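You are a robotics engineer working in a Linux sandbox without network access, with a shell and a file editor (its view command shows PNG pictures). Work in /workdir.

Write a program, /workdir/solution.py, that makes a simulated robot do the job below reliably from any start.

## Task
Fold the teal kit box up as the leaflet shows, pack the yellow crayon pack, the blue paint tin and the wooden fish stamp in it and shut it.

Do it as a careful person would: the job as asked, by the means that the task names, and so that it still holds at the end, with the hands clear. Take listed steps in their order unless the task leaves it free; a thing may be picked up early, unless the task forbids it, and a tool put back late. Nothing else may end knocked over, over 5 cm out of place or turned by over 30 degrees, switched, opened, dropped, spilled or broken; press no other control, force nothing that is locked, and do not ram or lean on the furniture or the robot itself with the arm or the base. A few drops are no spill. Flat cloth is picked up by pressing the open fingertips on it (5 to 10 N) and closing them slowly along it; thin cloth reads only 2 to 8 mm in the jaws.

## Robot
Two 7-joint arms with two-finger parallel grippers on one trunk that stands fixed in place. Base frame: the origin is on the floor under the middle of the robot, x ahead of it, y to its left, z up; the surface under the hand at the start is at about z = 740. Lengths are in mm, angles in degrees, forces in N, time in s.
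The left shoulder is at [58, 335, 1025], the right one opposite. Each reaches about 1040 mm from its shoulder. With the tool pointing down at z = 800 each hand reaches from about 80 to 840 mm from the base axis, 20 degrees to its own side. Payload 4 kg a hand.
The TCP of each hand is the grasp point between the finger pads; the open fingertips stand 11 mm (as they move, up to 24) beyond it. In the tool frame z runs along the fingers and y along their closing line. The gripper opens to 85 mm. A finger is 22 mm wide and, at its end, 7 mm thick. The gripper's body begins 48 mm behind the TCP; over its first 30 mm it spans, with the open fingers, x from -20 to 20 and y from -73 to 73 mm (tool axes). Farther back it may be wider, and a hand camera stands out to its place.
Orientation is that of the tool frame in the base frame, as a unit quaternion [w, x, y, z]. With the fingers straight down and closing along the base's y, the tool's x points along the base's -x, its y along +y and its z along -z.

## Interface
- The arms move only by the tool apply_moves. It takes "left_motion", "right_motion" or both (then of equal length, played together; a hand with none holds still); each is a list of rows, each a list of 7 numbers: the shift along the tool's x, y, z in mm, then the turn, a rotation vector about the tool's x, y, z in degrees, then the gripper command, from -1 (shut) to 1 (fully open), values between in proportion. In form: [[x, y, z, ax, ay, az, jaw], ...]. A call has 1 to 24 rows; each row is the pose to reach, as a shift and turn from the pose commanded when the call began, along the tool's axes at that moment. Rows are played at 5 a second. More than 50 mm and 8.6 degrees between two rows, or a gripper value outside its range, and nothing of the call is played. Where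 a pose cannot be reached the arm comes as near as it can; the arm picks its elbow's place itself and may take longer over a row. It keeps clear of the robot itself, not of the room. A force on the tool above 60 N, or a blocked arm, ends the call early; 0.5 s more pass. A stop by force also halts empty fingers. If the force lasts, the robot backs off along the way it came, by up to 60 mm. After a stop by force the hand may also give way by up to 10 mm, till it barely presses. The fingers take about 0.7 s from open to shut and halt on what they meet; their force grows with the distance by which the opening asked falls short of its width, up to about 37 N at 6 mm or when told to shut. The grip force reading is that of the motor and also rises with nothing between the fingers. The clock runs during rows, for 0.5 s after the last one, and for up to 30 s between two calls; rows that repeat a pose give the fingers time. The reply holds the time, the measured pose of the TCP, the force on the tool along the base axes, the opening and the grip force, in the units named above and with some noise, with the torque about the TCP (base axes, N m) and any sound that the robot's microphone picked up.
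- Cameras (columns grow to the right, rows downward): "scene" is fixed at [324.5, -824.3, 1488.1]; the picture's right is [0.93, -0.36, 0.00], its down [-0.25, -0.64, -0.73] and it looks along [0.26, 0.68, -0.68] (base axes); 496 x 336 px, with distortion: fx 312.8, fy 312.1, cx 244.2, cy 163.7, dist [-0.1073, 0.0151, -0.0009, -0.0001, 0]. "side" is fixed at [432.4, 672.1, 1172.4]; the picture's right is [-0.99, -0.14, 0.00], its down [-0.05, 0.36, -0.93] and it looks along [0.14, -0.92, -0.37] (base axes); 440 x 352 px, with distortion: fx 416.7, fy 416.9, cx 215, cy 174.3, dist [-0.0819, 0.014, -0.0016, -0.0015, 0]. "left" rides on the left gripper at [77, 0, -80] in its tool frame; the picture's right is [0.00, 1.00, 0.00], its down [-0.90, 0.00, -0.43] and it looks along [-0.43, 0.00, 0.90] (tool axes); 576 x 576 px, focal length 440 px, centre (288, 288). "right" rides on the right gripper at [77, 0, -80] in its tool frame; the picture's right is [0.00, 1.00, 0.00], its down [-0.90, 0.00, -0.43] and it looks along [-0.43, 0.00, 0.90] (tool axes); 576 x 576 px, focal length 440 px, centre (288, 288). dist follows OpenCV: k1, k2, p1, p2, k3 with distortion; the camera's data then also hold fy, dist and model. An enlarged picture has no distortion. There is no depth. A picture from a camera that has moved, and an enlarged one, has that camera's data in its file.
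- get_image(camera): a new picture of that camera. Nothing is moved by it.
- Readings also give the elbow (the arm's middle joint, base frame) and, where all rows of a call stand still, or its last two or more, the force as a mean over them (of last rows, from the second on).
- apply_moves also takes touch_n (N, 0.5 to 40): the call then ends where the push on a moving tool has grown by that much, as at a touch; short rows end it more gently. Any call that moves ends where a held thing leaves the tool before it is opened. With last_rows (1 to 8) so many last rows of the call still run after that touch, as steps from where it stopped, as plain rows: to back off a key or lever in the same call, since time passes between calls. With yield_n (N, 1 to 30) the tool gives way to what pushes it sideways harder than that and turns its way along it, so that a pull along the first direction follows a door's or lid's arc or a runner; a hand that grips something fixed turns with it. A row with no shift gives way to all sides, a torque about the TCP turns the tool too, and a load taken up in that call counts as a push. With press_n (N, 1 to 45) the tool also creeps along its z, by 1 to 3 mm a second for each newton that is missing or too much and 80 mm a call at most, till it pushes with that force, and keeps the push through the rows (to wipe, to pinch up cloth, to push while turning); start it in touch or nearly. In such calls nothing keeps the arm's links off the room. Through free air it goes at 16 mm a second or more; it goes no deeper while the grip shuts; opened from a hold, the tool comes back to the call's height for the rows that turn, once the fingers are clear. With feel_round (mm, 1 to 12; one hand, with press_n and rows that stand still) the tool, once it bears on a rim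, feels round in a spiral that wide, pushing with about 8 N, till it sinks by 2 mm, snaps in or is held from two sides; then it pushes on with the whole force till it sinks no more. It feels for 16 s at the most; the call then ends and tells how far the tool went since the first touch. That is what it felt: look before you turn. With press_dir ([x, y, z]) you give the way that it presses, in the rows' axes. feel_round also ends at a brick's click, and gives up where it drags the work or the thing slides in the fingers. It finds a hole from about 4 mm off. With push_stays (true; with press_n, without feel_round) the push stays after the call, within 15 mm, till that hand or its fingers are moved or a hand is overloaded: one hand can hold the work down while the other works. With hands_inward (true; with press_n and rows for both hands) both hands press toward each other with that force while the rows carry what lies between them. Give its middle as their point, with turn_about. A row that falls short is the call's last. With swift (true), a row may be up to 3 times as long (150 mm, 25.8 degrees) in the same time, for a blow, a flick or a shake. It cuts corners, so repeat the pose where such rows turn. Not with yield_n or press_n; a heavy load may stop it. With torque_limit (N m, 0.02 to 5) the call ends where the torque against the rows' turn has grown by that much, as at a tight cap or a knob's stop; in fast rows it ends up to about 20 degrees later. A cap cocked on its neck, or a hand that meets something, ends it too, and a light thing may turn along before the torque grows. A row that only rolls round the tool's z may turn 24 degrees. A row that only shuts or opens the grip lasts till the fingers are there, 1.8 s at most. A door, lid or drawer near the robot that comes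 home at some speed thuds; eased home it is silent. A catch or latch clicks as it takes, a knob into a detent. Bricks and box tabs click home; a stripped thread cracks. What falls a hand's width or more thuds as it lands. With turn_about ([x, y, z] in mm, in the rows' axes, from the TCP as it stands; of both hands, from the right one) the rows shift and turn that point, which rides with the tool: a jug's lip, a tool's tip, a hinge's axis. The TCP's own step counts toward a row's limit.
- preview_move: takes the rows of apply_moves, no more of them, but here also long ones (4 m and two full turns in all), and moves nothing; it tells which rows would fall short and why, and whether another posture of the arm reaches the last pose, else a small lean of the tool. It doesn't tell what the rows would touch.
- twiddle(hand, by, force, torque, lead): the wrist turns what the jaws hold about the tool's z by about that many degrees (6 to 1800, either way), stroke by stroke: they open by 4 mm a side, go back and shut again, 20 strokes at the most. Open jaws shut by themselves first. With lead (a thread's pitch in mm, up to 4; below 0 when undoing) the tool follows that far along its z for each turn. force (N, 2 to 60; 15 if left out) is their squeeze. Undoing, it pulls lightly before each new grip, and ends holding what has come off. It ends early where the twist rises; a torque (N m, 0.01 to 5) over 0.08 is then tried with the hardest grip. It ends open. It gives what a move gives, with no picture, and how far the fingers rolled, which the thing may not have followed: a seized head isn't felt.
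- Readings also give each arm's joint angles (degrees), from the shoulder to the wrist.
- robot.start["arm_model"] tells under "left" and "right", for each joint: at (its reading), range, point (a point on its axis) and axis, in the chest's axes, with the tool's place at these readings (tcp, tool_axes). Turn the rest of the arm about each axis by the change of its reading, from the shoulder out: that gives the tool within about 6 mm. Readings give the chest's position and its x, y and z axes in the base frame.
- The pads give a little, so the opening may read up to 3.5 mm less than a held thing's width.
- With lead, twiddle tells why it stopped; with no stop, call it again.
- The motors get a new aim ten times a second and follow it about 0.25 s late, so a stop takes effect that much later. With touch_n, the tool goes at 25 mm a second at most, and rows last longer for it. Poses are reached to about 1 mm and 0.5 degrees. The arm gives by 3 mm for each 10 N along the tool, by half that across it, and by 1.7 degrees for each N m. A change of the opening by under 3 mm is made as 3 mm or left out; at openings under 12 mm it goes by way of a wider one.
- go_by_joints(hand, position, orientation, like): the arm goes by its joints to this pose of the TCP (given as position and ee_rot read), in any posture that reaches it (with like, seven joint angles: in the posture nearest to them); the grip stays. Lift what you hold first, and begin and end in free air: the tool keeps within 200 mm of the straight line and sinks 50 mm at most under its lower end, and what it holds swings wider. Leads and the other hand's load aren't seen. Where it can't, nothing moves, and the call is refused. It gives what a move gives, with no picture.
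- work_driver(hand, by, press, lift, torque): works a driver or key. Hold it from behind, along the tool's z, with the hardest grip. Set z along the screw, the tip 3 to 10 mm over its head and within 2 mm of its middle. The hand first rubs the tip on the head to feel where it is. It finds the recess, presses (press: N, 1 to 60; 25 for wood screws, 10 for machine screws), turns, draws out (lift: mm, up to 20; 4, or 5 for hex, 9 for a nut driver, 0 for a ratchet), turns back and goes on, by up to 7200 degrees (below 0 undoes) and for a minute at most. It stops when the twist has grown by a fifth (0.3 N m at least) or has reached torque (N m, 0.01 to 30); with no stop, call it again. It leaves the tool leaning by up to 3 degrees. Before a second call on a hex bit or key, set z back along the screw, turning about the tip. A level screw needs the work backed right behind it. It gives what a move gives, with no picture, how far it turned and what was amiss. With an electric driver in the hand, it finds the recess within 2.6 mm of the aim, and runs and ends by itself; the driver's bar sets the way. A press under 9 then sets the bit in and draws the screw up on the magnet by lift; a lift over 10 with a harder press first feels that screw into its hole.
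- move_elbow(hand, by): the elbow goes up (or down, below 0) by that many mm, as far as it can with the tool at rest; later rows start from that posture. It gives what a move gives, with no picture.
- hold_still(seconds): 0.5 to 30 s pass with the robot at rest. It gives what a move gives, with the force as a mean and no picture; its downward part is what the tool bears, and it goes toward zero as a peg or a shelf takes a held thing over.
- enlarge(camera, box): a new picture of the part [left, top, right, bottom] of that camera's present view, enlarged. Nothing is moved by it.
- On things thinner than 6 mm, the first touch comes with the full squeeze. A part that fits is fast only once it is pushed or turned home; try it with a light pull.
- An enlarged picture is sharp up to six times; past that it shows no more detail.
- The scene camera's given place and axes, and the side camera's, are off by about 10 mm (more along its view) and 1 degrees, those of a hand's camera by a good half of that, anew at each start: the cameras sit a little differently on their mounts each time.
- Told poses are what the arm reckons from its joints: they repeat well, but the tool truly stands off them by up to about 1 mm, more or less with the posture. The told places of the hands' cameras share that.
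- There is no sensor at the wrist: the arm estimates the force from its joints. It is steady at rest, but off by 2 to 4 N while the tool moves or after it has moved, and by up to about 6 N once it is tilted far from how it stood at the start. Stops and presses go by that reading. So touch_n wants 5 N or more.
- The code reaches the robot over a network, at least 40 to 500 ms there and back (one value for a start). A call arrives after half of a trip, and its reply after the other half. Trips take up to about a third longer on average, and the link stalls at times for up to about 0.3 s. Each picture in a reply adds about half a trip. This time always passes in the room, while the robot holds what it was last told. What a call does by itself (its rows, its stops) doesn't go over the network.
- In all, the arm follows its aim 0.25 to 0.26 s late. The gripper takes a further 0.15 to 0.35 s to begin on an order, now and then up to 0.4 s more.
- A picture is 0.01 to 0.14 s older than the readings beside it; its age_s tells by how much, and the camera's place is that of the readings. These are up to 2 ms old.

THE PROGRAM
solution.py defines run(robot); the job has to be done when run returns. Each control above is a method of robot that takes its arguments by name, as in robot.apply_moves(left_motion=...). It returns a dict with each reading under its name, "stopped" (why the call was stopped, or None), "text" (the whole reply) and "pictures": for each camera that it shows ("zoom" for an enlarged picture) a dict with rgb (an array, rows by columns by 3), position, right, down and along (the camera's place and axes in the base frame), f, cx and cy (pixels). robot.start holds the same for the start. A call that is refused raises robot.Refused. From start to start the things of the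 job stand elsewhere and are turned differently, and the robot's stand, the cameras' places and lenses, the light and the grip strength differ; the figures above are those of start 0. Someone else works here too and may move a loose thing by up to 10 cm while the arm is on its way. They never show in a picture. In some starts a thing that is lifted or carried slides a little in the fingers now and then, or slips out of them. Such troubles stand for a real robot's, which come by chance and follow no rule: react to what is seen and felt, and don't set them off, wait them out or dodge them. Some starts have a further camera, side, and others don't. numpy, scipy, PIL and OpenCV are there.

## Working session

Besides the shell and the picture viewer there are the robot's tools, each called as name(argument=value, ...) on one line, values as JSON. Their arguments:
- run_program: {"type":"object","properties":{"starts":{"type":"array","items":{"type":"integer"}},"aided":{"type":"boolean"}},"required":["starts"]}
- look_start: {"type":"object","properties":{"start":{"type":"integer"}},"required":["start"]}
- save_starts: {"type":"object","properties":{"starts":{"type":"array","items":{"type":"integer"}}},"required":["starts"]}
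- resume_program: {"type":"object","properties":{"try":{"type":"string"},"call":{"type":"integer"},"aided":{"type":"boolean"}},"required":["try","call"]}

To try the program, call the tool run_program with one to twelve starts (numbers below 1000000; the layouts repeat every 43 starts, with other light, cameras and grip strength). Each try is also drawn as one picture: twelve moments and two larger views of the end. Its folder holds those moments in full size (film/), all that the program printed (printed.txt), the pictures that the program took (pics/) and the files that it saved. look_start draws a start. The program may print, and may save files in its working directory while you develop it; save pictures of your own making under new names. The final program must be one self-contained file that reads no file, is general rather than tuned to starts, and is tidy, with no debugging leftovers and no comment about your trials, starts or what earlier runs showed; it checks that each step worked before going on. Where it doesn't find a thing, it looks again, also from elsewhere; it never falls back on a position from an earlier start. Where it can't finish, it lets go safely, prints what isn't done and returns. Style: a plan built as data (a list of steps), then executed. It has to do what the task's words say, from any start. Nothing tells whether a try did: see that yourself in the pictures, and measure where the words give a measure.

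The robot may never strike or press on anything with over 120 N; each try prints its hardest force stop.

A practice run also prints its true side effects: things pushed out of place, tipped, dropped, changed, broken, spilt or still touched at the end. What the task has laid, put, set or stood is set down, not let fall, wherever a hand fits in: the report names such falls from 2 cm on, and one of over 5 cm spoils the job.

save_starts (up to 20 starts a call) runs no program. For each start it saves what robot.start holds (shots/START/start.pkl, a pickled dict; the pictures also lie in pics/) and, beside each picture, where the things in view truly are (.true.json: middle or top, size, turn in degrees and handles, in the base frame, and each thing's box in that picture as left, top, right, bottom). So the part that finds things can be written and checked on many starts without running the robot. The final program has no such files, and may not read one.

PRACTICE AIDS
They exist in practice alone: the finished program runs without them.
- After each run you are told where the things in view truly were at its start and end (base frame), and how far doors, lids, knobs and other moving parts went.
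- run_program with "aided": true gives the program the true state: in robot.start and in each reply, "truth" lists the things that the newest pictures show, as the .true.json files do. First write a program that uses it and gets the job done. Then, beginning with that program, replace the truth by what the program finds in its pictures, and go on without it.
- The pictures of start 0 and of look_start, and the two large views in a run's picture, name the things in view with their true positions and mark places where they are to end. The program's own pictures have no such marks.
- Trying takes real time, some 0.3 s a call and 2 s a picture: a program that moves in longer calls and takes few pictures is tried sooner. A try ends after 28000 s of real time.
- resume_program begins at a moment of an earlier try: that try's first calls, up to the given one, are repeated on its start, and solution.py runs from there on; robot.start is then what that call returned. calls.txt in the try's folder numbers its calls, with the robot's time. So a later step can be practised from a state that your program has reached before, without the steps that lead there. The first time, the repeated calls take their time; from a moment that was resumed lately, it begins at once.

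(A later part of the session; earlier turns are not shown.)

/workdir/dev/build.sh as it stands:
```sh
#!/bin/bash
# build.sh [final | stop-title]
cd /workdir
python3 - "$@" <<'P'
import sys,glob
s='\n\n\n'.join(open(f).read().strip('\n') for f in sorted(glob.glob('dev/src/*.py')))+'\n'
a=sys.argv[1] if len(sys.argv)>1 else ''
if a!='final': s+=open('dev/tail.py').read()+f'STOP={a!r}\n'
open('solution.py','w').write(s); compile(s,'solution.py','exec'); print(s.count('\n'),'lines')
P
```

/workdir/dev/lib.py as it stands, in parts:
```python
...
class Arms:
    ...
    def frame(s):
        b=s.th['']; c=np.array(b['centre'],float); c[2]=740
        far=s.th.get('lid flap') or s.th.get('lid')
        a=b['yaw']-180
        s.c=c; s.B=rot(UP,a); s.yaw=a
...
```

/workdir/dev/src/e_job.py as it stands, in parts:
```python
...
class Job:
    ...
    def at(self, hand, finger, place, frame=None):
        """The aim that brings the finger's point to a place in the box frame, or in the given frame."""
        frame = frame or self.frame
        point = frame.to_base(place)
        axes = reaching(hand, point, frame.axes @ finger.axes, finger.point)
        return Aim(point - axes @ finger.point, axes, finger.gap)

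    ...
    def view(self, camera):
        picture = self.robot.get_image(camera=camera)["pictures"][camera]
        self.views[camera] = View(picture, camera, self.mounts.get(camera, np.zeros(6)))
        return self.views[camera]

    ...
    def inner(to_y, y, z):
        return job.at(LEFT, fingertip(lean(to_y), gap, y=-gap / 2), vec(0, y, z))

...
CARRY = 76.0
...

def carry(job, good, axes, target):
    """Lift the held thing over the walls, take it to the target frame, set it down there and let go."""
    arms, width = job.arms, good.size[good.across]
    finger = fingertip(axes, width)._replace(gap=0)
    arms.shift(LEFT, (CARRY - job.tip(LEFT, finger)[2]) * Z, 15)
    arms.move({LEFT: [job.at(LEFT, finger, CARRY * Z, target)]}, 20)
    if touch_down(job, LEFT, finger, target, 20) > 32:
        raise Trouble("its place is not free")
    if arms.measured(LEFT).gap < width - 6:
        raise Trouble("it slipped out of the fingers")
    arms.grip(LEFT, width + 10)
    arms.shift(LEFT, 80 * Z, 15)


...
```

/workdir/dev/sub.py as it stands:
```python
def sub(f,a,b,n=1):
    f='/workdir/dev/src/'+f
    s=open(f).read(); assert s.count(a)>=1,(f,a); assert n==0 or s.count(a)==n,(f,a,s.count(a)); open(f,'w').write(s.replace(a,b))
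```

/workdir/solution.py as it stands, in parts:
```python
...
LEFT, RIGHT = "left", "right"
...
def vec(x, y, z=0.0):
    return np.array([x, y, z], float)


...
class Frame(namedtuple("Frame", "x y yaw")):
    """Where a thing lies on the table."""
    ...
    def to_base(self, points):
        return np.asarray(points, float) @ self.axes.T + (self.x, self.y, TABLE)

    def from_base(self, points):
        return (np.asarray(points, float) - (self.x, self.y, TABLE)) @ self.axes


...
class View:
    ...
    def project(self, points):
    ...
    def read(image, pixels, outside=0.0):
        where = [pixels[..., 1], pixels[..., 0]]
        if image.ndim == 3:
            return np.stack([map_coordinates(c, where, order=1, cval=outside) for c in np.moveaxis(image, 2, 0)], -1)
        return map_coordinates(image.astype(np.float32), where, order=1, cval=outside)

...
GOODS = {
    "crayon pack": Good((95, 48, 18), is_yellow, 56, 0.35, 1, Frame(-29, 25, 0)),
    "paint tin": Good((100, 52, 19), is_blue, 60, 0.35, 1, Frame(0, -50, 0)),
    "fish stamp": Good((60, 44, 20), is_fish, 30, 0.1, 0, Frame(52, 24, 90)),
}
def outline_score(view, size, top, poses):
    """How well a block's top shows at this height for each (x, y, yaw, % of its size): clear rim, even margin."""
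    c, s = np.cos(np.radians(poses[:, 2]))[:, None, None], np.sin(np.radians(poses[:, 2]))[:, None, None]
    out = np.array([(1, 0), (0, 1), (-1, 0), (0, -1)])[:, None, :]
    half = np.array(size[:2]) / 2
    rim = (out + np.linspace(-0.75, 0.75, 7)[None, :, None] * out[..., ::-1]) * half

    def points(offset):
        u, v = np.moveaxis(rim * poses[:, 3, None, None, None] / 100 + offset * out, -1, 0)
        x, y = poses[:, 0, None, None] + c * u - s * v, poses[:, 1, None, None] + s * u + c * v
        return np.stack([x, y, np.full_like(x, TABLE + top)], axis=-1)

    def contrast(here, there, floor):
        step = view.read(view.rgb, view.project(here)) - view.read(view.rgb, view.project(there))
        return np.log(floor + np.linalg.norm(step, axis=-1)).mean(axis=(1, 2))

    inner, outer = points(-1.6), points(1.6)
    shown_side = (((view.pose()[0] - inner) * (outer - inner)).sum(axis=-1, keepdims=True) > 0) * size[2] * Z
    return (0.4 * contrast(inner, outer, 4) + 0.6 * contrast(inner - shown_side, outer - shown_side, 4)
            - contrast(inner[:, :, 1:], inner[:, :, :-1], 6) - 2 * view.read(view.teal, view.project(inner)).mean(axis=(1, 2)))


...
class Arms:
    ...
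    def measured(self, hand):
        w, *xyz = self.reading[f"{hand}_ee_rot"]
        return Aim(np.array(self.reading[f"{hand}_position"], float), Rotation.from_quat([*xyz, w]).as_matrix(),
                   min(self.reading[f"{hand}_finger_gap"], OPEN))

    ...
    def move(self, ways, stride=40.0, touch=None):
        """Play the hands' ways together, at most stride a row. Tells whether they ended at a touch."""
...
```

```bash
cd /workdir; cat dev/src/a_model.py dev/src/d_arms.py; sed -n 296,345p dev/src/e_job.py
```

```text
"""Fold the teal kit box, pack the crayons, the paint tin and the fish stamp in it, and shut it.

Lengths are in mm, angles in degrees, forces in N. The box frame has its origin on the table under the
middle of the base panel; Y points to the front wall and X across the box, away from the robot.
The job is the list PLAN at the end: each step has an action and a check, and is tried again if it fails.
"""
import math
from collections import namedtuple
from contextlib import suppress

import cv2
import numpy as np
from scipy.ndimage import map_coordinates
from scipy.optimize import least_squares, minimize
from scipy.spatial.transform import Rotation

X, Y, Z = np.eye(3)
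LEFT, RIGHT = "left", "right"
TABLE = 740.0


class Trouble(Exception):
    """Something did not go as the step expects."""


class OutOfReach(Trouble):
    """A hand came only as near to its place as the arm can."""


# ---------------------------------------------------------------- geometry

def vec(x, y, z=0.0):
    return np.array([x, y, z], float)


def sin(angle):
    return math.sin(math.radians(angle))


def cos(angle):
    return math.cos(math.radians(angle))


def turn(axis, angle):
    return Rotation.from_rotvec(np.asarray(axis, float) * angle, degrees=True).as_matrix()


def rotation_vector(axes):
    return Rotation.from_matrix(axes).as_rotvec(degrees=True)


def wrap(angle, low, period):
    return (angle - low) % period + low


class Frame(namedtuple("Frame", "x y yaw")):
    """Where a thing lies on the table."""

    @property
    def axes(self):
        return turn(Z, self.yaw)

    def to_base(self, points):
        return np.asarray(points, float) @ self.axes.T + (self.x, self.y, TABLE)

    def from_base(self, points):
        return (np.asarray(points, float) - (self.x, self.y, TABLE)) @ self.axes


# ---------------------------------------------------------------- the card blank

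CARD = 3.0
WALL = 53.0
LID = 183.0
Panel = namedtuple("Panel", "parent hinge out outline")


def panel(parent, hinge, out, outline):
    """A panel of the flat blank: a point of its crease, the way it reaches from there, its corners."""
    return Panel(parent, vec(*hinge, CARD / 2), out, np.array([vec(x, y, CARD / 2) for x, y in outline]))


def mirrored(half):
    return half + [(-x, y) for x, y in reversed(half)]


def blank():
    panels = {
        "base": panel(None, (0, 0), X, mirrored([(91.5, -96.5), (91.5, 96.5)])),
        "front wall": panel("base", (0, 96.5), Y, mirrored([(93.5, 96.5), (93.5, 149.5)])),
        "wall top": panel("front wall", (0, 149.5), Y, mirrored([(89, 149.5), (89, 156.5)])),
        "inner wall": panel("wall top", (0, 156.5), Y, mirrored(
            [(89, 156.5), (86.5, 208.3), (68, 208.3), (66, 211), (36, 211), (34, 208.3)])),
        "back wall": panel("base", (0, -96.5), -Y, mirrored([(93.5, -96.5), (93.5, -149.5)])),
        "lid": panel("back wall", (0, -149.5), -Y, mirrored([(87, -149.5), (87, -332.5)])),
        "flap": panel("lid", (0, -332.5), -Y, mirrored([(82, -332.5), (70.5, -377.5)])),
    }
    side = [(91.5, -93.2), (145, -93.2), (145, 93.2), (91.5, 93.2)]
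    ear = [(94, 93.2), (143.2, 93.2), (143.2, 134), (133, 152.5), (94, 152.5)]
    wing = [(87, -156), (98, -158), (110, -166), (120, -177), (128, -191), (132.5, -205), (132.5, -308), (87, -325)]
    for where, sx in (("far", 1), ("near", -1)):
        panels[f"{where} side"] = panel("base", (91.5 * sx, 0), X * sx, [(x * sx, y) for x, y in side])
        panels[f"{where} wing"] = panel("lid", (87 * sx, -222), X * sx, [(x * sx, y) for x, y in wing])
        for end, sy in (("front", 1), ("back", -1)):
            panels[f"{where} {end} ear"] = panel(
                f"{where} side", (118 * sx, 93.2 * sy), Y * sy, [(x * sx, y * sy) for x, y in ear])
    return panels


PANELS = blank()


def folded(angles):
    """The turn and shift that take each flat panel to its place when the creases stand at these angles."""
    places = {"base": (np.eye(3), np.zeros(3))}
    for name, p in PANELS.items():
        if p.parent:
            axes, shift = places[p.parent]
            bend = turn(np.cross(p.out, Z), angles.get(name, 0.0))
            places[name] = axes @ bend, axes @ (p.hinge - bend @ p.hinge) + shift
    return places


def border(outline, spacing=7.0):
    """Points along an outline, each with a neighbour 1 mm further along it."""
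    points, ahead = [], []
    for a, b in zip(outline, np.roll(outline, -1, axis=0)):
        length = np.linalg.norm(b - a)
        count = int(length / spacing)
        for k in range(count):
            points.append(a + (b - a) * (k + 0.5) / count)
            ahead.append(points[-1] + (b - a) / length)
    return np.array(points), np.array(ahead)


BORDERS = {name: border(p.outline) for name, p in PANELS.items()}


# ---------------------------------------------------------------- moving the arms

SHOULDERS = {LEFT: vec(58, 335, 1025), RIGHT: vec(58, -335, 1025)}
ARM = 715.0     # the farthest that a wrist is sent from its shoulder
HAND = 307.0    # from the wrist to the TCP
OPEN = 85.0
MOST_STRAIN = 31.0      # an arm that lags much farther behind its aim counts as blocked
ELBOW_OUT = [-27, 25, -58, 85, 21, 84, 148]     # joint angles of either arm

# A TCP pose with an opening; what is None stays as it is.
Aim = namedtuple("Aim", "place axes gap", defaults=(None, None, None))
STAY = Aim()
# How a hand is used: its axes in the box frame, the point of it that does the work, its opening.
Finger = namedtuple("Finger", "axes point gap")


def lean(to_y=0.0, yaw=0.0):
    """Tool axes: fingers down and camera toward the robot, then turned by yaw, then the wrist leant toward +Y."""
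    return turn(X, -to_y) @ turn(Z, yaw) @ np.diag([-1.0, 1.0, -1.0])


def fingertip(axes, gap=0.0, x=0.0, y=0.0, back=0.0):
    """Work with a point at the ends of the fingers, which draw back as they open."""
    length = 23.8 - 0.94 * (56.9 - math.sqrt(57.15 ** 2 - (gap / 2 - 4.9) ** 2))
    return Finger(axes, vec(x, y, length - back), gap)


def reaching(hand, point, axes, tool_point):
    """The axes, leant toward the robot as far as is needed to bring the tool's point there."""
    for tilt in range(30):
        leant = turn(Y, -tilt) @ axes
        if np.linalg.norm(point - leant @ (tool_point + HAND * Z) - SHOULDERS[hand]) < ARM:
            break
    return leant


class Arms:
    """Plays ways, which are lists of aims, and remembers what each hand was last told."""

    def __init__(self, robot):
        self.robot, self.reading = robot, robot.start
        self.aim = {hand: self.measured(hand) for hand in SHOULDERS}
        self.clicks = 0

    def measured(self, hand):
        w, *xyz = self.reading[f"{hand}_ee_rot"]
        return Aim(np.array(self.reading[f"{hand}_position"], float), Rotation.from_quat([*xyz, w]).as_matrix(),
                   min(self.reading[f"{hand}_finger_gap"], OPEN))

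    def force(self, hand):
        return np.array(self.reading[f"{hand}_force"], float)

    def catch_up(self, hand):
        self.aim[hand] = self.measured(hand)._replace(gap=self.aim[hand].gap)

    def spaced(self, hand, way, stride):
        last, aims = self.aim[hand], []
        for aim in way:
            aim = Aim(*(old if new is None else new for old, new in zip(last, aim)))
            shift, spin = aim.place - last.place, rotation_vector(last.axes.T @ aim.axes)
            count = math.ceil(max(1, np.linalg.norm(shift) / stride, np.linalg.norm(spin) / 7.5))
            aims += [Aim(last.place + shift * k, last.axes @ turn(spin, k), aim.gap)
                     for k in np.linspace(0, 1, count + 1)[1:]]
            last = aim
        return aims

    def row(self, hand, aim):
        place, axes, _ = self.aim[hand]
        return np.concatenate([(aim.place - place) @ axes, rotation_vector(axes.T @ aim.axes),
                               [2 * aim.gap / OPEN - 1]]).tolist()

    def move(self, ways, stride=40.0, touch=None):
        """Play the hands' ways together, at most stride a row. Tells whether they ended at a touch."""
        aims = {hand: self.spaced(hand, way, stride) for hand, way in ways.items()}
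        count = max(len(way) for way in aims.values())
        for first in range(0, count, 24):
            part = {hand: (way + way[-1:] * count)[first:min(first + 24, count)] for hand, way in aims.items()}
            rows = {f"{hand}_motion": [self.row(hand, aim) for aim in way] for hand, way in part.items()}
            self.note(self.robot.apply_moves(**rows, **({"touch_n": touch} if touch else {})))
            self.aim.update({hand: way[-1] for hand, way in part.items()})
            stopped, text = self.reading["stopped"], self.reading["text"]
            if stopped or "out of reach" in text:
                for hand in ways:
                    self.catch_up(hand)
            if "out of reach" in text:
                raise OutOfReach("a hand cannot reach its place")
            if stopped and touch and "left the tool" not in text:
                return True
            if stopped:
                raise Trouble(f"the move was stopped: {stopped}")
        return False

    def approach(self, hand, way, stride=40.0):
        """Play a way through free air, as far as the arm can."""
        with suppress(OutOfReach):
            self.move({hand: way}, stride)
        self.catch_up(hand)

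    def unfold(self, hand):
        """Take the posture that keeps the elbow away from the other arm and leaves the wrist free to turn."""
        place = [460, math.copysign(260, SHOULDERS[hand][1]), 1080]
        self.note(self.robot.go_by_joints(hand=hand, position=place, orientation=[0, 0, 1, 0], like=ELBOW_OUT))
        self.catch_up(hand)

    def shift(self, hand, by, stride=40.0, rest=0):
        self.move({hand: [Aim(self.aim[hand].place + by)] + [STAY] * rest}, stride)

    def bear(self, hand, wanted):
        """Bring the force on a hand that stands on something nearer to the wanted one, by straining the arm."""
        excess, place = self.force(hand) - wanted, self.measured(hand).place
        strain = self.aim[hand].place - place + np.clip(0.6 * excess, -7, 7)
        aim = place + strain * min(1.0, MOST_STRAIN / np.linalg.norm(strain))
        if math.dist(aim, self.aim[hand].place) > 1.8:
            self.move({hand: [Aim(aim), STAY]}, 6)

    def grip(self, hand, gap):
        """Ask for an opening and return the one that the fingers come to."""
        self.move({hand: [Aim(gap=gap), STAY, STAY]})
        return self.measured(hand).gap

    def wait(self, seconds):
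        self.note(self.robot.hold_still(seconds=seconds))

    def note(self, reading):
        self.reading = reading
        self.clicks += reading["text"].count("click")


    def behind_ear(angle):
        along, off = vec(-sx * sin(angle), sy * cos(angle)), vec(sx * cos(angle), sy * sin(angle))
        clearance = CARD / 2 + np.abs(off) @ (11, 7.5, 0)
        return vec(91.5 * sx, hinge[1], np.interp(angle, (20, 100), (8, 22))) + 42 * along + clearance * off

    job.descend(hand, finger, behind_ear(-65))
    job.trace(hand, finger, [behind_ear(a) for a in np.linspace(-55, 165, 21)])
    job.arms.wait(3.5)
    job.trace(hand, finger, [behind_ear(a) for a in np.linspace(150, 70, 5)] + [vec(*behind_ear(70)[:2], 80)])


def tuck_ears(job, names, hand):
    if hand == LEFT:
        job.hold(RIGHT, (0, -25), -28, 30)
    else:
        job.hold(LEFT, (0, 20), 35, 30)
    for name in untucked(job, names):
        tuck_ear(job, hand, fingertip(lean(15 if hand == LEFT else -10)), name)


def tucked(job, names, _):
    job.look(*([{name: angle} for angle in (90, 20, 0, -35)] for name in names))
    return not untucked(job, names)


FRONT = 111.8   # from the front crease to the rim of the inner wall, lying flat
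STRIP = ("front wall", "wall top", "inner wall")
LOCKED = dict(zip(STRIP, (90, 82, 98)))
STRIP_STATES = [dict(zip(STRIP, angles)) for angles in (
    (45, 15, 0), (33, 20, 0), (20, 15, 5), (55, 30, 10), (52, 56, 35), (70, 60, 45), (0, 6, 0), (0, 0, 0))]


def square_sides(job):
    """Push both sides upright, which brings the tops of the front ears down level."""
    for sx in (1, -1):
        finger = fingertip(lean(15), x=11 * sx)
        job.descend(LEFT, finger, vec(112 * sx, 50, 40))
        job.trace(LEFT, finger, [vec(x * sx, 50, 40) for x in (100, 94, 88, 88, 88, 88, 94, 108)]
                  + [vec(108 * sx, 50, 100)])


def raise_front(job):
    """Pry the front strip up by its rim and bend it past upright, so that a finger can get behind it."""
    hinge, pad = PANELS["front wall"].hinge, fingertip(lean(10), 46, y=23)
    butt(job, LEFT, pad, rim(hinge, Y, FRONT, 0), Y, 13)
    job.trace(LEFT, pad, [rim(hinge, Y, FRONT - np.interp(a, (0, 30, 70), (12, 14, 4)), a)
                          - np.interp(a, (0, 70), (1, 14)) * Z for a in 100 * np.linspace(0, 1, 22) ** 1.4], rest=2)
    job.trace(LEFT, pad, [rim(hinge, Y, FRONT + 15, 100)], 8)
    job.stand({LEFT: AHEAD})
    job.angles.update(likeliest([job.view(LEFT)], job.frame, job.angles, STRIP_STATES))
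```

```bash
cd /workdir; cat dev/src/b_vision.py; cat dev/tail.py; cat dev/rep.sh dev/pk.sh dev/g3.py; diff dev/e_job.bak061 dev/src/e_job.py | grep -n -A14 "def carry" | head -60
```

```text
# ---------------------------------------------------------------- pictures

MOUNT_DOUBT = np.array([5.0, 5.0, 5.0, 0.6, 0.6, 0.6])


def white_balanced(rgb):
    rgb = cv2.GaussianBlur(np.asarray(rgb, np.float32), (0, 0), 0.7)
    level = rgb.mean(axis=2)
    grey = (np.ptp(rgb, axis=2) < 0.25 * level) & (level > 50) & (level < 215)
    if grey.sum() < 500:
        return rgb
    return rgb / np.median(rgb[grey] / level[grey, None], axis=0).astype(np.float32)


class View:
    """A picture with its camera. The mount is the camera's shift and turn from where it is told to be."""

    def __init__(self, picture, camera, mount=np.zeros(6)):
        self.picture, self.camera, self.mount = picture, camera, mount
        self.rgb = white_balanced(picture["rgb"])
        red, green, blue = np.moveaxis(self.rgb, 2, 0)
        self.tealness = green - red
        self.teal = (self.tealness > 0.2 * (green + red + 20)) & (green > 0.75 * blue)
        self.dark = (self.rgb.max(axis=2) < 45) & ~self.teal
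        self.vote = np.where(self.teal, 1.0, np.where(self.dark, 0.0, -1.0))

    def pose(self):
        axes = np.column_stack([self.picture[k] for k in ("right", "down", "along")])
        return self.picture["position"] + axes @ self.mount[:3], axes @ turn(self.mount[3:], 1.0)

    def project(self, points):
        lens = self.picture
        place, axes = self.pose()
        local = (points - place) @ axes
        x, y = np.moveaxis(local[..., :2] / np.maximum(local[..., 2:], 1.0), -1, 0)
        if lens.get("dist") is not None:
            k1, k2, p1, p2, k3 = lens["dist"]
            r = np.minimum(x * x + y * y, 2.0)
            gain = 1 + k1 * r + k2 * r ** 2 + k3 * r ** 3
            x, y = (x * gain + 2 * p1 * x * y + p2 * (r + 2 * x * x),
                    y * gain + 2 * p2 * x * y + p1 * (r + 2 * y * y))
        return np.stack([lens["cx"] + lens["f"] * x, lens["cy"] + (lens.get("fy") or lens["f"]) * y], axis=-1)

    @staticmethod
    def read(image, pixels, outside=0.0):
        where = [pixels[..., 1], pixels[..., 0]]
        if image.ndim == 3:
            return np.stack([map_coordinates(c, where, order=1, cval=outside) for c in np.moveaxis(image, 2, 0)], -1)
        return map_coordinates(image.astype(np.float32), where, order=1, cval=outside)

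    def from_above(self, image, xs, ys, height):
        """The image as it falls on a level plane; rows follow xs and columns ys."""
        grid = np.stack(np.broadcast_arrays(xs[:, None], ys[None, :], TABLE + height), axis=-1)
        return self.read(image, self.project(grid))

    def onto_card(self, frame, places, name, points):
        """Points of a flat panel, taken to that face of the folded panel which the camera sees."""
        axes, shift = places[name]
        middle = axes @ PANELS[name].hinge + shift
        face = np.sign((frame.from_base(self.pose()[0]) - middle) @ axes[:, 2]) * CARD / 2
        return frame.to_base((points + Z * face) @ axes.T + shift)

    def silhouette(self, frame, angles):
        places = folded(angles)
        mask = np.zeros(self.teal.shape, np.uint8)
        for name, p in PANELS.items():
            corners = self.project(self.onto_card(frame, places, name, p.outline))
            cv2.fillPoly(mask, [np.clip(corners * 8, -4e4, 4e4).astype(np.int32)], 1, shift=3)
        return cv2.morphologyEx(mask, cv2.MORPH_CLOSE, np.ones((5, 5), np.uint8))

    def label(self, frame, angles):
        """The pixels at the printed outer face of the lid, if that is turned to the camera."""
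        places, mask = folded(angles), np.zeros(self.teal.shape, np.uint8)
        corners = self.onto_card(frame, places, "lid", PANELS["lid"].outline)
        if (self.pose()[0] - corners[0]) @ frame.axes @ places["lid"][0][:, 2] < 0:
            cv2.fillPoly(mask, [np.clip(self.project(corners), -4e3, 4e3).astype(np.int32)], 1)
        return cv2.dilate(mask, np.ones((13, 13), np.uint8))

    def agreement(self, frame, angles):
        return float((self.vote * self.silhouette(frame, angles)).sum())

    def edges(self, frame, angles, reach):
        """Where the card's rim shows within reach pixels of where it is expected.

        Returns (panel, flat points, normals, pixels found) for each panel, and how many points were sought.
        """
        places, mask, label = folded(angles), self.silhouette(frame, angles), self.label(frame, angles)
        steps = np.arange(-reach - 1.5, reach + 1.6, 0.5)
        found, sought = [], 0
        for name, (points, ahead) in BORDERS.items():
            at = self.project(self.onto_card(frame, places, name, points))
            along = self.project(self.onto_card(frame, places, name, ahead)) - at
            normal = along[:, ::-1] * (1, -1) / (np.linalg.norm(along, axis=1, keepdims=True) + 1e-9)
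            side = self.read(mask, at - 4 * normal, np.nan) - self.read(mask, at + 4 * normal, np.nan)
            rim = (np.abs(np.nan_to_num(side)) > 0.9) & (self.read(label, at) == 0)
            points, at, normal = points[rim], at[rim], normal[rim] * np.sign(side[rim, None])
            profile = self.read(self.tealness, at[:, None] + steps[:, None] * normal[:, None], np.nan)
            fall = np.nan_to_num(profile[:, :-6] - profile[:, 6:])
            weight = np.maximum(fall - 0.6 * fall.max(axis=1, keepdims=True, initial=0), 0)
            weight *= np.abs(np.arange(fall.shape[1]) - fall.argmax(axis=1)[:, None]) <= 5
            at = at + normal * (weight @ steps[3:-3] / (weight.sum(axis=1) + 1e-9))[:, None]
            inside, beyond = self.read(self.vote, at - 3.5 * normal), self.read(self.vote, at + 4.5 * normal)
            good = (inside > 0.5) & (beyond < -0.5) & (weight.sum(axis=1) > 0)
            sought += int((inside != 0).sum())
            if good.any():
                found.append((name, points[good], normal[good], at[good]))
        return found, sought


# ---------------------------------------------------------------- finding the box

def search_box(views, angles, guess, shift, yaw_range):
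    """The place within shift of the guess where the card's silhouette best covers the teal in the views."""
    cell = 5.0
    span = np.arange(-450, 451, cell)
    wide = np.arange(-450 - shift, 451 + shift, cell)
    seen = [v.from_above(v.vote, guess.x + wide, guess.y + wide, CARD) for v in views]
    best = (-np.inf, guess)
    for yaw in guess.yaw + np.arange(-yaw_range, yaw_range + 1, 3.0):
        frame, places, score = guess._replace(yaw=yaw), folded(angles), 0.0
        for view, votes in zip(views, seen):
            eye = view.pose()[0]
            shape = np.zeros((len(span),) * 2, np.uint8)
            for name, p in PANELS.items():
                corners = view.onto_card(frame, places, name, p.outline)
                drop = (eye[2] - TABLE - CARD) / np.maximum(eye[2] - corners[:, 2:], 30.0)
                cells = ((eye + (corners - eye) * drop)[:, :2] - (guess.x, guess.y) - span[0]) / cell
                cv2.fillPoly(shape, [np.round(cells[:, ::-1]).astype(np.int32)], 1)
            pattern = 2.0 * shape - cv2.dilate(shape, np.ones((9, 9), np.uint8))
            pattern = pattern.astype(np.float32)
            evidence = np.where(votes > 0, votes, 0.3 * votes).astype(np.float32)
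            score = score + cv2.matchTemplate(evidence, pattern, cv2.TM_CCORR)
        i, j = np.unravel_index(score.argmax(), score.shape)
        if score[i, j] > best[0]:
            best = score[i, j], Frame(guess.x - shift + i * cell, guess.y - shift + j * cell, yaw)
    return best[1]


def fit_box(views, frame, angles, creases=(), calibrate=False, reaches=(14, 8, 4, 3)):
    """Fit the box's place, the given creases and, if asked, the cameras' mounts to the rim of the card.

    Returns the place, the angles and the share of the expected rim that the views confirm.
    """
    cameras = sorted({v.camera for v in views}) if calibrate else []
    mounts = {v.camera: v.mount for v in views}
    start = np.concatenate([frame, [angles.get(c, 0.0) for c in creases], *[mounts[c] for c in cameras]])
    prior = np.concatenate([start[:3 + len(creases)], np.zeros(6 * len(cameras))])
    doubt = np.concatenate([[30, 30, 10], np.full(len(creases), 6.0), np.tile(MOUNT_DOUBT, len(cameras))])

    def unpack(values):
        for view in views:
            if view.camera in cameras:
                view.mount = values[3 + len(creases):].reshape(-1, 6)[cameras.index(view.camera)]
        return Frame(*values[:3]), {**angles, **dict(zip(creases, values[3:]))}

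    def misses(values, matches):
        place, bends = unpack(values)
        places = folded(bends)
        return np.concatenate([np.zeros(0)] + [
            ((view.project(view.onto_card(place, places, name, points)) - pixels) * normals).sum(axis=1)
            for view, (found, _) in zip(views, matches) for name, points, normals, pixels in found])

    def residuals(values, matches, scale):
        miss = misses(values, matches) / scale
        return np.concatenate([scale * np.sign(miss) * np.sqrt(np.log1p(miss ** 2)), (values - prior) / doubt])

    values = start
    for reach in reaches:
        matches = [v.edges(*unpack(values), reach) for v in views]
        values = least_squares(residuals, values, x_scale=doubt, max_nfev=8, args=(matches, reach / 4)).x
    confirmed = (np.abs(misses(values, matches)) < 2).sum()
    return (*unpack(values), confirmed / max(60, sum(sought for _, sought in matches)))


def likeliest(views, frame, angles, choices):
    """Of several states of some creases, the one whose silhouette fits best; the earlier wins a near tie."""
    scores = np.array([sum(view.agreement(frame, {**angles, **choice}) for view in views) for choice in choices])
    return choices[int(np.argmax(scores > scores.max() - 40))]




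# ================= DEBUG TAIL
import pickle as _pk, glob as _glob, time as _time
np.set_printoptions(suppress=True, precision=1, linewidth=220)
_N={'right side':'nS','left side':'fS','right front ear':'nFE','left front ear':'fFE','right back ear':'nBE','left back ear':'fBE','front wall':'h0','wall top':'h1','inner wall':'h2','back wall':'BW','lid':'LID','right lid wing':'nW','left lid wing':'fW','lid flap':'FL'}
_M={'near side':'nS','far side':'fS','near front ear':'nFE','far front ear':'fFE','near back ear':'nBE','far back ear':'fBE','front wall':'h0','wall top':'h1','inner wall':'h2','back wall':'BW','lid':'LID','near wing':'nW','far wing':'fW','flap':'FL'}
class _Spy:
    def __init__(s, robot): s.r=robot; s.n=0; s.th={}; s.shown={}; s.job=None; s.log=open('moves.txt','w'); s.eat(robot.start); s.t=robot.start['t']; s.pics=0
    def eat(s, r):
        t=r.get('truth') or []
        if isinstance(t,dict): t=t['things']
        s.th.update({e['name'].replace('teal kit box','').strip():e for e in t})
    def state(s, full=False):
        a={_N[k]:round(v.get('now',0)) for k,v in s.th.items() if k in _N}
        out=' '.join(f'{k}={v}' for k,v in a.items() if (abs(v)>1 if full else abs(v-s.shown.get(k,0))>1))
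        if not full: s.shown.update({k:v for k,v in a.items() if abs(v-s.shown.get(k,0))>1})
        b=s.th.get(''); f=s.job and s.job.frame
        if b and f: out+=f" box{f.from_base([*b['centre'][:2],740])[:2]} {wrap(b['yaw']-f.yaw,-90,180):.1f}"+(f" tilt{b['tilt']}" if b.get('tilt') else '')
        return out
    def __getattr__(s, name):
        v=getattr(s.r,name)
        if name in('start','Refused'): return v
        def call(**kw):
            r=v(**kw); s.n+=1; s.eat(r); s.t=r.get('t',s.t)
            import sys
            fr=sys._getframe(1); chain=[]
            while fr and fr.f_code.co_name not in('carry_out','run'):
                if fr.f_code.co_name not in('move','trace','shift','<listcomp>','counted','_look','_fit'): chain.append(f'{fr.f_code.co_name}:{fr.f_lineno}')
                fr=fr.f_back
            line=f"[{s.n}] {s.t:.0f} {'>'.join(chain[::-1])} "
            if name=='get_image': s.pics+=1; line+=f"pic {kw['camera']}"
            else:
                f=(s.job and s.job.frame) or ROOM
                for h in(LEFT,RIGHT):
                    if h+'_motion' in kw or name=='hold_still':
                        w,*q=r[h+'_ee_rot']; R=Rotation.from_quat([*q,w]).as_matrix(); g=r[h+'_finger_gap']
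                        line+=f" {h[0]}:{f.from_base(r[h+'_position']+R@fingertip(R,min(g,85)).point)} F{np.array(r[h+'_force'])@f.axes} g{g:.0f}"
                line+=' '+s.state()
                extra=[l for l in r['text'].split('\n') if not l.startswith(('t:','left_','right_','chest','left joints','right joints','stops so far'))]
                if extra:
                    line+=f' TEXT{extra}'
                    if not any('as was asked' in l or l.startswith('heard: click') for l in extra) and name!='go_by_joints': print('   ',line[:260])
            s.log.write(line+'\n'); s.log.flush()
            return r
        return call
_fit0=fit_box
def fit_box(views,frame,angles,creases=(),**kw):
    out=_fit0(views,frame,angles,creases,**kw)
    b=_spy.th.get(''); f=out[0]
    err=f"err{-f.from_base([*b['centre'][:2],740])[:2]} {-wrap(b['yaw']-f.yaw,-90,180):.1f}" if b else ''
    _spy.log.write(f"   fit {len(views)} share {out[2]:.2f} {np.array(f)} {err} "+' '.join(f'{_M[k]}={v:.0f}' for k,v in out[1].items())+(f' mounts {[v.mount for v in views[:2]]}' if kw.get('calibrate') else '')+'\n')
    _spy.fit=f"share {out[2]:.2f} {np.array(f)} {err} est: "+' '.join(f'{_M[k]}={v:.0f}' for k,v in out[1].items() if k in creases)
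    return out
_find0=find_good
def find_good(view,good,top,near,radius):
    f=_find0(view,good,top,near,radius); name=[k for k,v in GOODS.items() if v is good][0]
    t=[v for k,v in _spy.th.items() if name in k]
    _spy.log.write(f"   find {name} {f and np.array(f)} "+(f"err {np.array([f.x-t[0]['centre'][0],f.y-t[0]['centre'][1],wrap(f.yaw-t[0]['yaw'],-90,180)])} z{t[0]['centre'][2]}" if f and t else '')+'\n')
    return f
def run(robot):
    global _spy
    _spy=_Spy(robot); job=Job(_spy); _spy.job=job; first=0; saved={}; _spy.fit=''
    key=lambda r:(r['t'],*r['left_position'],*r['right_position'])
    if robot.start['t']>0:
        for f in sorted(_glob.glob('/workdir/runs/*/job.pkl'))[::-1]:
            try: d=_pk.load(open(f,'rb'))
            except Exception: continue
            k=key(robot.start); m=[q for q in d if abs(q[0]-k[0])<25 and np.abs(np.subtract(q[1:],k[1:])).max()<0.6]
            if m:
                first,st,th=d[min(m,key=lambda q:abs(q[0]-k[0]))]; _spy.th={**th,**_spy.th}
                for a,v in st.items(): setattr(job,a,Frame(*v) if a in('frame','berth') and v else v)
                first=[s.title for s in PLAN].index(first)+1
                job.arms.aim={h:a._replace(gap=OPEN) for h,a in job.arms.aim.items()}
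                print('restored',f,first); break
        else: print('NOT RESTORED'); return
    for step in PLAN[first:]:
        n0=[0]; act=step.action
        def counted(*a): n0[0]+=1; _spy.log.write(f'== {step.title} #{n0[0]}\n'); return act(*a)
        ok=carry_out(job,step._replace(action=counted))
        line=f"[{_spy.n}] t={_spy.t:.0f} {step.title} x{n0[0]} {'ok' if ok else 'FAILED'} | {_spy.fit} | {_spy.state(True)}"
        open('steps.txt','a').write(line+'\n')
        if n0[0]>1 or not ok: print(line.split('|')[0])
        saved[key(job.arms.reading)]=(step.title,{a:(tuple(v) if isinstance(v,Frame) else v) for a,v in vars(job).items() if a not in('robot','arms','views')},dict(_spy.th))
        _pk.dump(saved,open('job.pkl','wb'))
        if not ok or (STOP and STOP in step.title): job.clear(); return
    print('ALL DONE')
#!/bin/bash
cd /workdir
for d in runs/$1_start*; do echo "-- $d: $(cat $d/steps.txt | cut -d'|' -f1 | grep -v 'x1 ok' | tr '\n' ';') $(tail -1 $d/printed.txt | cut -c1-20) pries=$(grep -c 'raise_front.*butt:[0-9]*>descend:[0-9]*  l' $d/moves.txt)"; echo "   $(tail -1 $d/steps.txt | cut -d'|' -f3)"; done
#!/bin/bash
grep -v 'pic \|stand:\|clear:[0-9]*>app\|None\|  fit \|touch_down:[0-9]*  [lr].* 7[4-7]\.[0-9]*\] ' runs/$1/moves.txt | grep -v 'shut:' | sed 's/ TEXT.*stopped in row/ STOP/; s/pack:[0-9]*>//; s/(l.*as much.*//; s/(r.*as much.*//; s/:[0-9]*>/>/g' | cut -c1-140
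import sys; sys.path.insert(0,'dev')
from v1 import *
import re
from solution import *
def score_both(view, size, top, poses):
    c, s = np.cos(np.radians(poses[:, 2]))[:, None, None], np.sin(np.radians(poses[:, 2]))[:, None, None]
    out = np.array([(1, 0), (0, 1), (-1, 0), (0, -1)])[:, None, :]
    half = np.array(size[:2]) / 2
    rim = (out + np.linspace(-0.75, 0.75, 7)[None, :, None] * out[..., ::-1]) * half
    def places(offset):
        u, v = np.moveaxis(rim * poses[:, 3, None, None, None] / 100 + offset * out, -1, 0)
        return np.stack([poses[:, 0, None, None] + c * u - s * v, poses[:, 1, None, None] + s * u + c * v, np.full_like(u, TABLE + top)], axis=-1)
    a,b=places(-1.6),places(1.6)
    facing=((view.pose()[0]-a)*(b-a)).sum(axis=-1,keepdims=True)>0
    drop=facing*size[2]*Z
    col=lambda p:view.read(view.rgb,view.project(p))
    inner=col(a)
    c1=np.log(4+np.linalg.norm(inner-col(b),axis=-1)); c2=np.log(4+np.linalg.norm(col(a-drop)-col(b-drop),axis=-1))
    uneven = np.linalg.norm(np.diff(inner, axis=2), axis=-1)
    return (W*c2+(1-W)*c1).mean(axis=(1,2)) - np.log(6 + uneven).mean(axis=(1, 2))
cases=[]
for r in sorted(glob.glob('runs/058_*')):
    r=r[5:]; L=open(f'runs/{r}/moves.txt').read().split('\n')
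    for i,l in enumerate(L):
        if ' pic ' in l and L[i+1].startswith('   find') and 'err' in L[i+1]:
            m=re.match(r'   find (\w+ \w+) \[(.*?)\] err \[(.*?)\] z(.*)',L[i+1]); n=m.group(1); f=np.array(m.group(2).split(),float)-np.array(m.group(3).split(),float)
            kind='hand' if 'carry:' in l else 'seek' if 'seek' in l else 'close'
            g=GOODS[n]; cases.append((kind,n,view(r,pic(r,int(re.match(r'\[(\d+)',l).group(1)))),f,(CARRY-2 if kind=='hand' else BOARD)+g.size[2],float(m.group(4))-740+g.size[2]/2))

for W in (0,):
    res={}
    for kind,n,v,f,top,tt in cases:
        p=S.find_good(v,GOODS[n],top,f,45)
        res.setdefault((kind,n),[]).append(None if p is None else round(float(np.hypot(p.x-f[0],p.y-f[1]))))
    print(W)
    for k in sorted(res): print('  ',k,res[k])
```

```bash
cd /workdir/dev; python3 - <<'E'
from sub import sub
sub('c_goods.py','''    return (0.4 * contrast(inner, outer, 4) + 0.6 * contrast(inner - shown_side, outer - shown_side, 4)
            - contrast(inner[:, :, 1:], inner[:, :, :-1], 6) - 2 * view.read(view.teal, view.project(inner)).mean(axis=(1, 2)))
''','''    on_card = view.read(view.teal, view.project(inner)).mean(axis=(1, 2))
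    return (0.4 * contrast(inner, outer, 4) + 0.6 * contrast(inner - shown_side, outer - shown_side, 4)
            - contrast(inner[:, :, 1:], inner[:, :, :-1], 6) - 2 * on_card)
''')
sub('e_job.py','''def carry(job, good, axes, target):
''','''def off_centre(view, good, frame):
    """How far along x the held thing's middle lies from the fingers, which carry it over this frame."""
    most = good.size[1 - good.across] // 2 - 3
    places = np.array([vec(x, y) for x in range(-most, most + 1) for y in (-1.5, 0, 1.5)])
    poses = np.array([(x, y, frame.yaw + good.slot.yaw, 100) for x, y, _ in frame.to_base(places)])
    scores = np.max([outline_score(view, good.size, CARRY + good.size[2] - sag, poses) for sag in (2, 7)], axis=0)
    return places[scores.argmax(), 0]


def carry(job, good, axes, target):
''')
sub('e_job.py','''    arms.move({LEFT: [job.at(LEFT, finger, CARRY * Z, target)]}, 20)
    if touch_down''','''    arms.move({LEFT: [job.at(LEFT, finger, CARRY * Z, target)]}, 20)
    off = off_centre(job.view(LEFT), good, target)
    if abs(off) > 10 and arms.measured(LEFT).gap > width - 6:
        target = Frame(*target.to_base(-off * X)[:2], target.yaw)
    if touch_down''')
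E
cat >> tail.py <<'E'
_oc0=off_centre
def off_centre(view,good,frame):
    o=_oc0(view,good,frame); name=[k for k,v in GOODS.items() if v is good][0]
    t=[v for k,v in _spy.th.items() if name in k]
    _spy.log.write(f"   off_centre {name} {o} "+(f"true {frame.from_base(t[0]['centre'])}" if t else '')+'\n')
    return o
E
cd ..; dev/build.sh ""; echo "OFF=[22,-37,-14]" >> solution.py; cat dev/x5.py >> solution.py; tail -12 solution.py
```

```text
1330 lines
    o=_oc0(view,good,frame); name=[k for k,v in GOODS.items() if v is good][0]
    t=[v for k,v in _spy.th.items() if name in k]
    _spy.log.write(f"   off_centre {name} {o} "+(f"true {frame.from_base(t[0]['centre'])}" if t else '')+'\n')
    return o
STOP=''
OFF=[22,-37,-14]

_td0=touch_down; _off=list(OFF)
def touch_down(job,hand,finger,frame,free):
    if free==BOARD+8 and job.tries==1:
        frame=Frame(*frame.to_base(vec(_off.pop(0),0))[:2],frame.yaw)
    return _td0(job,hand,finger,frame,free)
```

resume_program(try="059_start12", call=253, aided=true)

```text
start 12: the program ran to its end; ended at 901 s after 97 calls; force stops 0; side effects: none; picture: runs/070_start12/film.png
truly, at the start (base frame, mm): teal kit box middle [511.0, -103.0, 741.0], turned 177.0 degrees; yellow crayon pack middle [589.0, 227.0, 757.0], turned -92.0 degrees; teal kit box inside top [511.0, -104.0, 743.0], turned 177.0 degrees; blue paint tin middle [504.0, 230.0, 757.0], turned -92.0 degrees; wooden fish stamp middle [421.0, 233.0, 758.0], turned -92.0 degrees; teal kit box right back ear middle [387.0, -219.0, 741.0], turned to 0.0 degrees (shut 90.0, open 0.0); teal kit box right side middle [393.0, -97.0, 741.0], turned to 0.0 degrees (shut 90.0, open 0.0); teal kit box back wall middle [505.0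, -226.0, 741.0], turned to -0.0 degrees (shut 90.0, open 0.0); goods board middle [504.0, 230.0, 744.0], turned -92.0 degrees; teal kit box right lid wing middle [391.0, -342.0, 741.0], turned to 0.0 degrees (shut 90.0, open 0.0); teal kit box lid middle [499.0, -344.0, 741.0], turned to 0.0 degrees (shut 90.0, open 0.0); teal kit box right front ear middle [398.0, 25.0, 741.0], turned to -0.0 degrees (shut 90.0, open 0.0); teal kit box left back ear middle [623.0, -230.0, 741.0], turned to 0.0 degrees (shut 90.0, open 0.0); teal kit box front wall middle [516.0, 21.0, 741.0], turned to -0.0 degrees (shut 90.0, open 0.0); teal kit box left side middle [629.0, -108.0, 741.0], turned to 0.0 degrees (shut 90.0, open 0.0); teal kit box inner wall middle [519.0, 80.0, 741.0], turned to -0.0 degrees (shut 90.0, open 0.0)
truly, at the end (base frame, mm): teal kit box middle [494.0, -110.0, 741.0], turned 180.0 degrees; yellow crayon pack middle [478.0, -85.0, 752.0], turned 178.0 degrees; blue paint tin middle [496.0, -159.0, 752.0], turned 180.0 degrees; wooden fish stamp middle [548.0, -87.0, 753.0], turned -91.0 degrees; teal kit box wall top middle [494.0, -17.0, 795.0], turned to 79.9 degrees (shut 90.0, open 0.0); teal kit box lid middle [494.0, -117.0, 794.0], turned to 92.8 degrees (shut 90.0, open 0.0); goods board middle [504.0, 230.0, 744.0], turned -92.0 degrees; teal kit box lid flap middle [494.0, -25.0, 771.0], turned to 87.1 degrees (shut 90.0, open 0.0); teal kit box inner wall middle [494.0, -21.0, 770.0], turned to 99.2 degrees (shut 90.0, open 0.0); teal kit box front wall middle [494.0, -14.0, 768.0], turned to 89.6 degrees (shut 90.0, open 0.0); teal kit box left lid wing middle [580.0, -114.0, 773.0], turned to 92.6 degrees (shut 90.0, open 0.0); teal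 kit box right lid wing middle [407.0, -114.0, 773.0], turned to 89.7 degrees (shut 90.0, open 0.0); teal kit box left side middle [586.0, -110.0, 768.0], turned to 89.6 degrees (shut 90.0, open 0.0); teal kit box right side middle [403.0, -110.0, 768.0], turned to 91.3 degrees (shut 90.0, open 0.0); teal kit box back wall middle [494.0, -208.0, 768.0], turned to 87.8 degrees (shut 90.0, open 0.0); teal kit box right back ear middle [432.0, -203.0, 767.0], turned to 90.4 degrees (shut 90.0, open 0.0)
truly, parts that move: teal kit box right back ear turns from 90 (shut) to 0 (open) degrees: 0 at the start, 0 to 92.7 on the way, 90.4 at the end; teal kit box right side turns from 90 (shut) to 0 (open) degrees: 0 at the start, 0 to 91.5 on the way, 91.3 at the end; teal kit box back wall turns from 90 (shut) to 0 (open) degrees: -0 at the start, -0 to 90.5 on the way, 87.8 at the end; teal kit box right lid wing turns from 90 (shut) to 0 (open) degrees: 0 at the start, 0 to 89.7 on the way, 89.7 at the end; teal kit box lid turns from 90 (shut) to 0 (open) degrees: 0 at the start, -2.4 to 92.8 on the way, 92.8 at the end; teal kit box right front ear turns from 90 (shut) to 0 (open) degrees: -0 at the start, -0 to 89.6 on the way, 89.6 at the end; teal kit box left back ear turns from 90 (shut) to 0 (open) degrees: 0 at the start, 0 to 93.3 on the way, 91.1 at the end; teal kit box front wall turns from 90 (shut) to 0 (open) degrees: -0 at the start, -0 to 89.6 on the way, 89.6 at the end
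restored /workdir/runs/059_start12/job.pkl 10
ALL DONE
```

```bash
cd /workdir; grep -h "off_centre\|^==" runs/070_start12/moves.txt; dev/pk.sh 070_start12 | head -70
```

```text
== pack the crayon pack #1
   off_centre crayon pack -33.0 true [-23.5   0.8  84. ]
== pack the paint tin #1
   off_centre paint tin 39.0 true [38.   0.4 83. ]
== pack the fish stamp #1
   off_centre fish stamp 14.0 true [12.   0.4 84. ]
== shut the lid #1
== pack the crayon pack #1
   find crayon pack [590.6 227.1  87.8] err [ 1.6  0.1 -0.2] z757.0
[4] 590 pick:1064  l:[ 93.6 340.2 116.9] F[-0.3  0.7  1. ] g85  box[-1.3  0.2] 0.4
   find crayon pack [589.6 226.5  89.5] err [ 0.6 -0.5  1.5] z757.0
   find paint tin [504.6 228.4  88.2] err [ 0.6 -1.6  0.2] z757.0
[7] 599 pick>touch_down>touch_down:979  l:[ 92.5 361.8  16.2] F[1.2 0.1 0.5] g67  box[-1.3  0.2] 0.4
[8] 601 pick>touch_down>touch_down:980  l:[ 93.  362.1   8.1] F[-0.5  0.4  2.1] g67  box[-1.3  0.2] 0.4 STOP 7 
[9] 602 pick:1076  l:[ 92.7 362.3  14.5] F[ 1.  -0.1 -0.9] g67  box[-1.3  0.2] 0.4
[10] 604 pick>grip:520  l:[ 92.7 362.2  10.4] F[ 1.3 -0.1 -0.8] g48  box[-1.3  0.2] 0.4
[11] 606 carry:1096  l:[ 92.5 362.3  76.4] F[ 1.6  0.3 -2.2] g48  box[-1.3  0.2] 0.4
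[12] 610 carry:1097  l:[-30.3  25.5  76.9] F[1.  0.7 0.3] g48  box[-1.3  0.2] 0.4
   off_centre crayon pack -33.0 true [-23.5   0.8  84. ]
[15] 614 carry>touch_down>touch_down:979  l:[ 5.4 25.7 20.4] F[1.1 0.2 1.1] g48  box[-1.3  0.2] 0.4
[16] 617 carry>touch_down>touch_down:980  l:[ 4.7 25.   5.3] F[1.5 1.2 2.7] g48  box[-1.3  0.2] 0.4 STOP 11 
[17] 619 carry>grip:520  l:[ 4.6 24.9  7.2] F[1.8 0.8 2.3] g58  box[-1.3  0.2] 0.4
[18] 621 carry:1106  l:[ 4.3 25.3 87.6] F[ 1.   0.6 -0.3] g58  box[-1.3  0.2] 0.4
   find crayon pack [478.2 -87.3  -2.2] err [ 0.2  0.7 -0.2] z752.0
== pack the paint tin #1
   find paint tin [504.6 230.4  88. ] err [ 0.6  0.4 -0. ] z757.0
[27] 643 pick:1064  l:[  7.9 343.4 114.5] F[1.  0.1 1.5] g85  box[-1.3  0.2] 0.3
   find paint tin [504.9 228.3  88.9] err [ 0.9 -1.7  0.9] z757.0
   find fish stamp [421.7 232.1  88.5] err [ 0.7 -0.9  0.5] z758.0
[30] 652 pick>touch_down>touch_down:979  l:[  6.8 304.6  15.7] F[1.6 0.  1.7] g70  box[-1.3  0.2] 0.3
[31] 654 pick>touch_down>touch_down:980  l:[  7.9 303.7   8. ] F[ 1.9 -0.4  1.5] g70  box[-1.3  0.2] 0.3 STOP 8 
[32] 655 pick:1076  l:[  7.1 304.3  14.4] F[ 0.3  0.6 -0.7] g70  box[-1.3  0.2] 0.3
[33] 657 pick>grip:520  l:[  7.3 304.2  10.1] F[ 0.3  0.7 -0.7] g52  box[-1.3  0.2] 0.3
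[34] 659 carry:1096  l:[  6.7 304.4  76.2] F[ 0.3  0.2 -1.4] g52  box[-1.3  0.2] 0.3
[35] 663 carry:1097  l:[ -2.  -49.3  75. ] F[1.  1.1 0.2] g52  box[-1.3  0.2] 0.3
   off_centre paint tin 39.0 true [38.   0.4 83. ]
[38] 668 carry>touch_down>touch_down:979  l:[-39.2 -50.1  19.9] F[-0.3 -0.2  1. ] g52  box[-1.3  0.2] 0.3
[39] 670 carry>touch_down>touch_down:980  l:[-38.4 -50.2   9.4] F[0.4 0.4 0.1] g52 nBE=89 nS=92 box[-1.3  0.2] 0.3 STOP 9 
[40] 672 carry>grip:520  l:[-38.6 -49.2  11.5] F[1.  0.9 0.8] g61  box[-1.3 -0.8] 0.3
[41] 674 carry:1106  l:[-39.9 -49.6  92.1] F[ 1.1  0.1 -1.2] g62  box[-1.3 -0.8] 0.3
   find paint tin [ 495.2 -163.5   -0.9] err [ 0.2 -0.5 -0.9] z752.0
== pack the fish stamp #1
   find fish stamp [428.3 234.   89. ] err [7.3 1.  1. ] z758.0
[50] 693 pick:1064  l:[-68.7 346.7 111.3] F[ 1.7 -0.3  0.2] g85  box[-0.8  0. ] 0.4
   find fish stamp [421.6 232.6  86.2] err [ 0.6 -0.4 -1.8] z758.0
[53] 700 pick>touch_down>touch_down:979  l:[-89.6 346.9  15.3] F[1.1 0.8 0.6] g78  box[-0.8  0. ] 0.4
[54] 702 pick>touch_down>touch_down:980  l:[-88.8 347.3   7.9] F[1.3 0.3 2.4] g78  box[-0.8  0. ] 0.4 STOP 7 
[55] 703 pick:1076  l:[-88.8 347.3  14.1] F[ 0.5 -0.7 -0.9] g78  box[-0.8  0. ] 0.4
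[56] 706 pick>grip:520  l:[-89.1 347.2   9. ] F[ 1.  -0.4 -0.6] g60  box[-0.8  0. ] 0.4
[57] 707 carry:1096  l:[-89.2 347.2  76.3] F[ 2.4  0.6 -2.1] g60  box[-0.8  0. ] 0.4
[58] 712 carry:1097  l:[50.  23.9 75.3] F[-0.2  0.7 -0.5] g60  box[-0.8  0. ] 0.4
   off_centre fish stamp 14.0 true [12.   0.4 84. ]
[61] 716 carry>touch_down>touch_down:979  l:[38.  24.1 19.4] F[ 1.3  0.5 -0.1] g60  box[-0.8  0. ] 0.4
[62] 718 carry>touch_down>touch_down:980  l:[38.6 23.9 18.8] F[1.2 0.2 1.6] g60  box[-0.8  0. ] 0.4 STOP 4 
[63] 720 carry>grip:520  l:[38.6 23.9 21.3] F[1.2 0.2 1.3] g70  box[-0.8  0. ] 0.4
[64] 721 carry:1106  l:[ 38.8  24.  101. ] F[ 1.1  0.  -1.1] g70  box[-0.8  0. ] 0.4
   find fish stamp [547.9 -90.6  89. ] err [ 0.9 -0.6 -0. ] z753.0
== shut the lid #1
```

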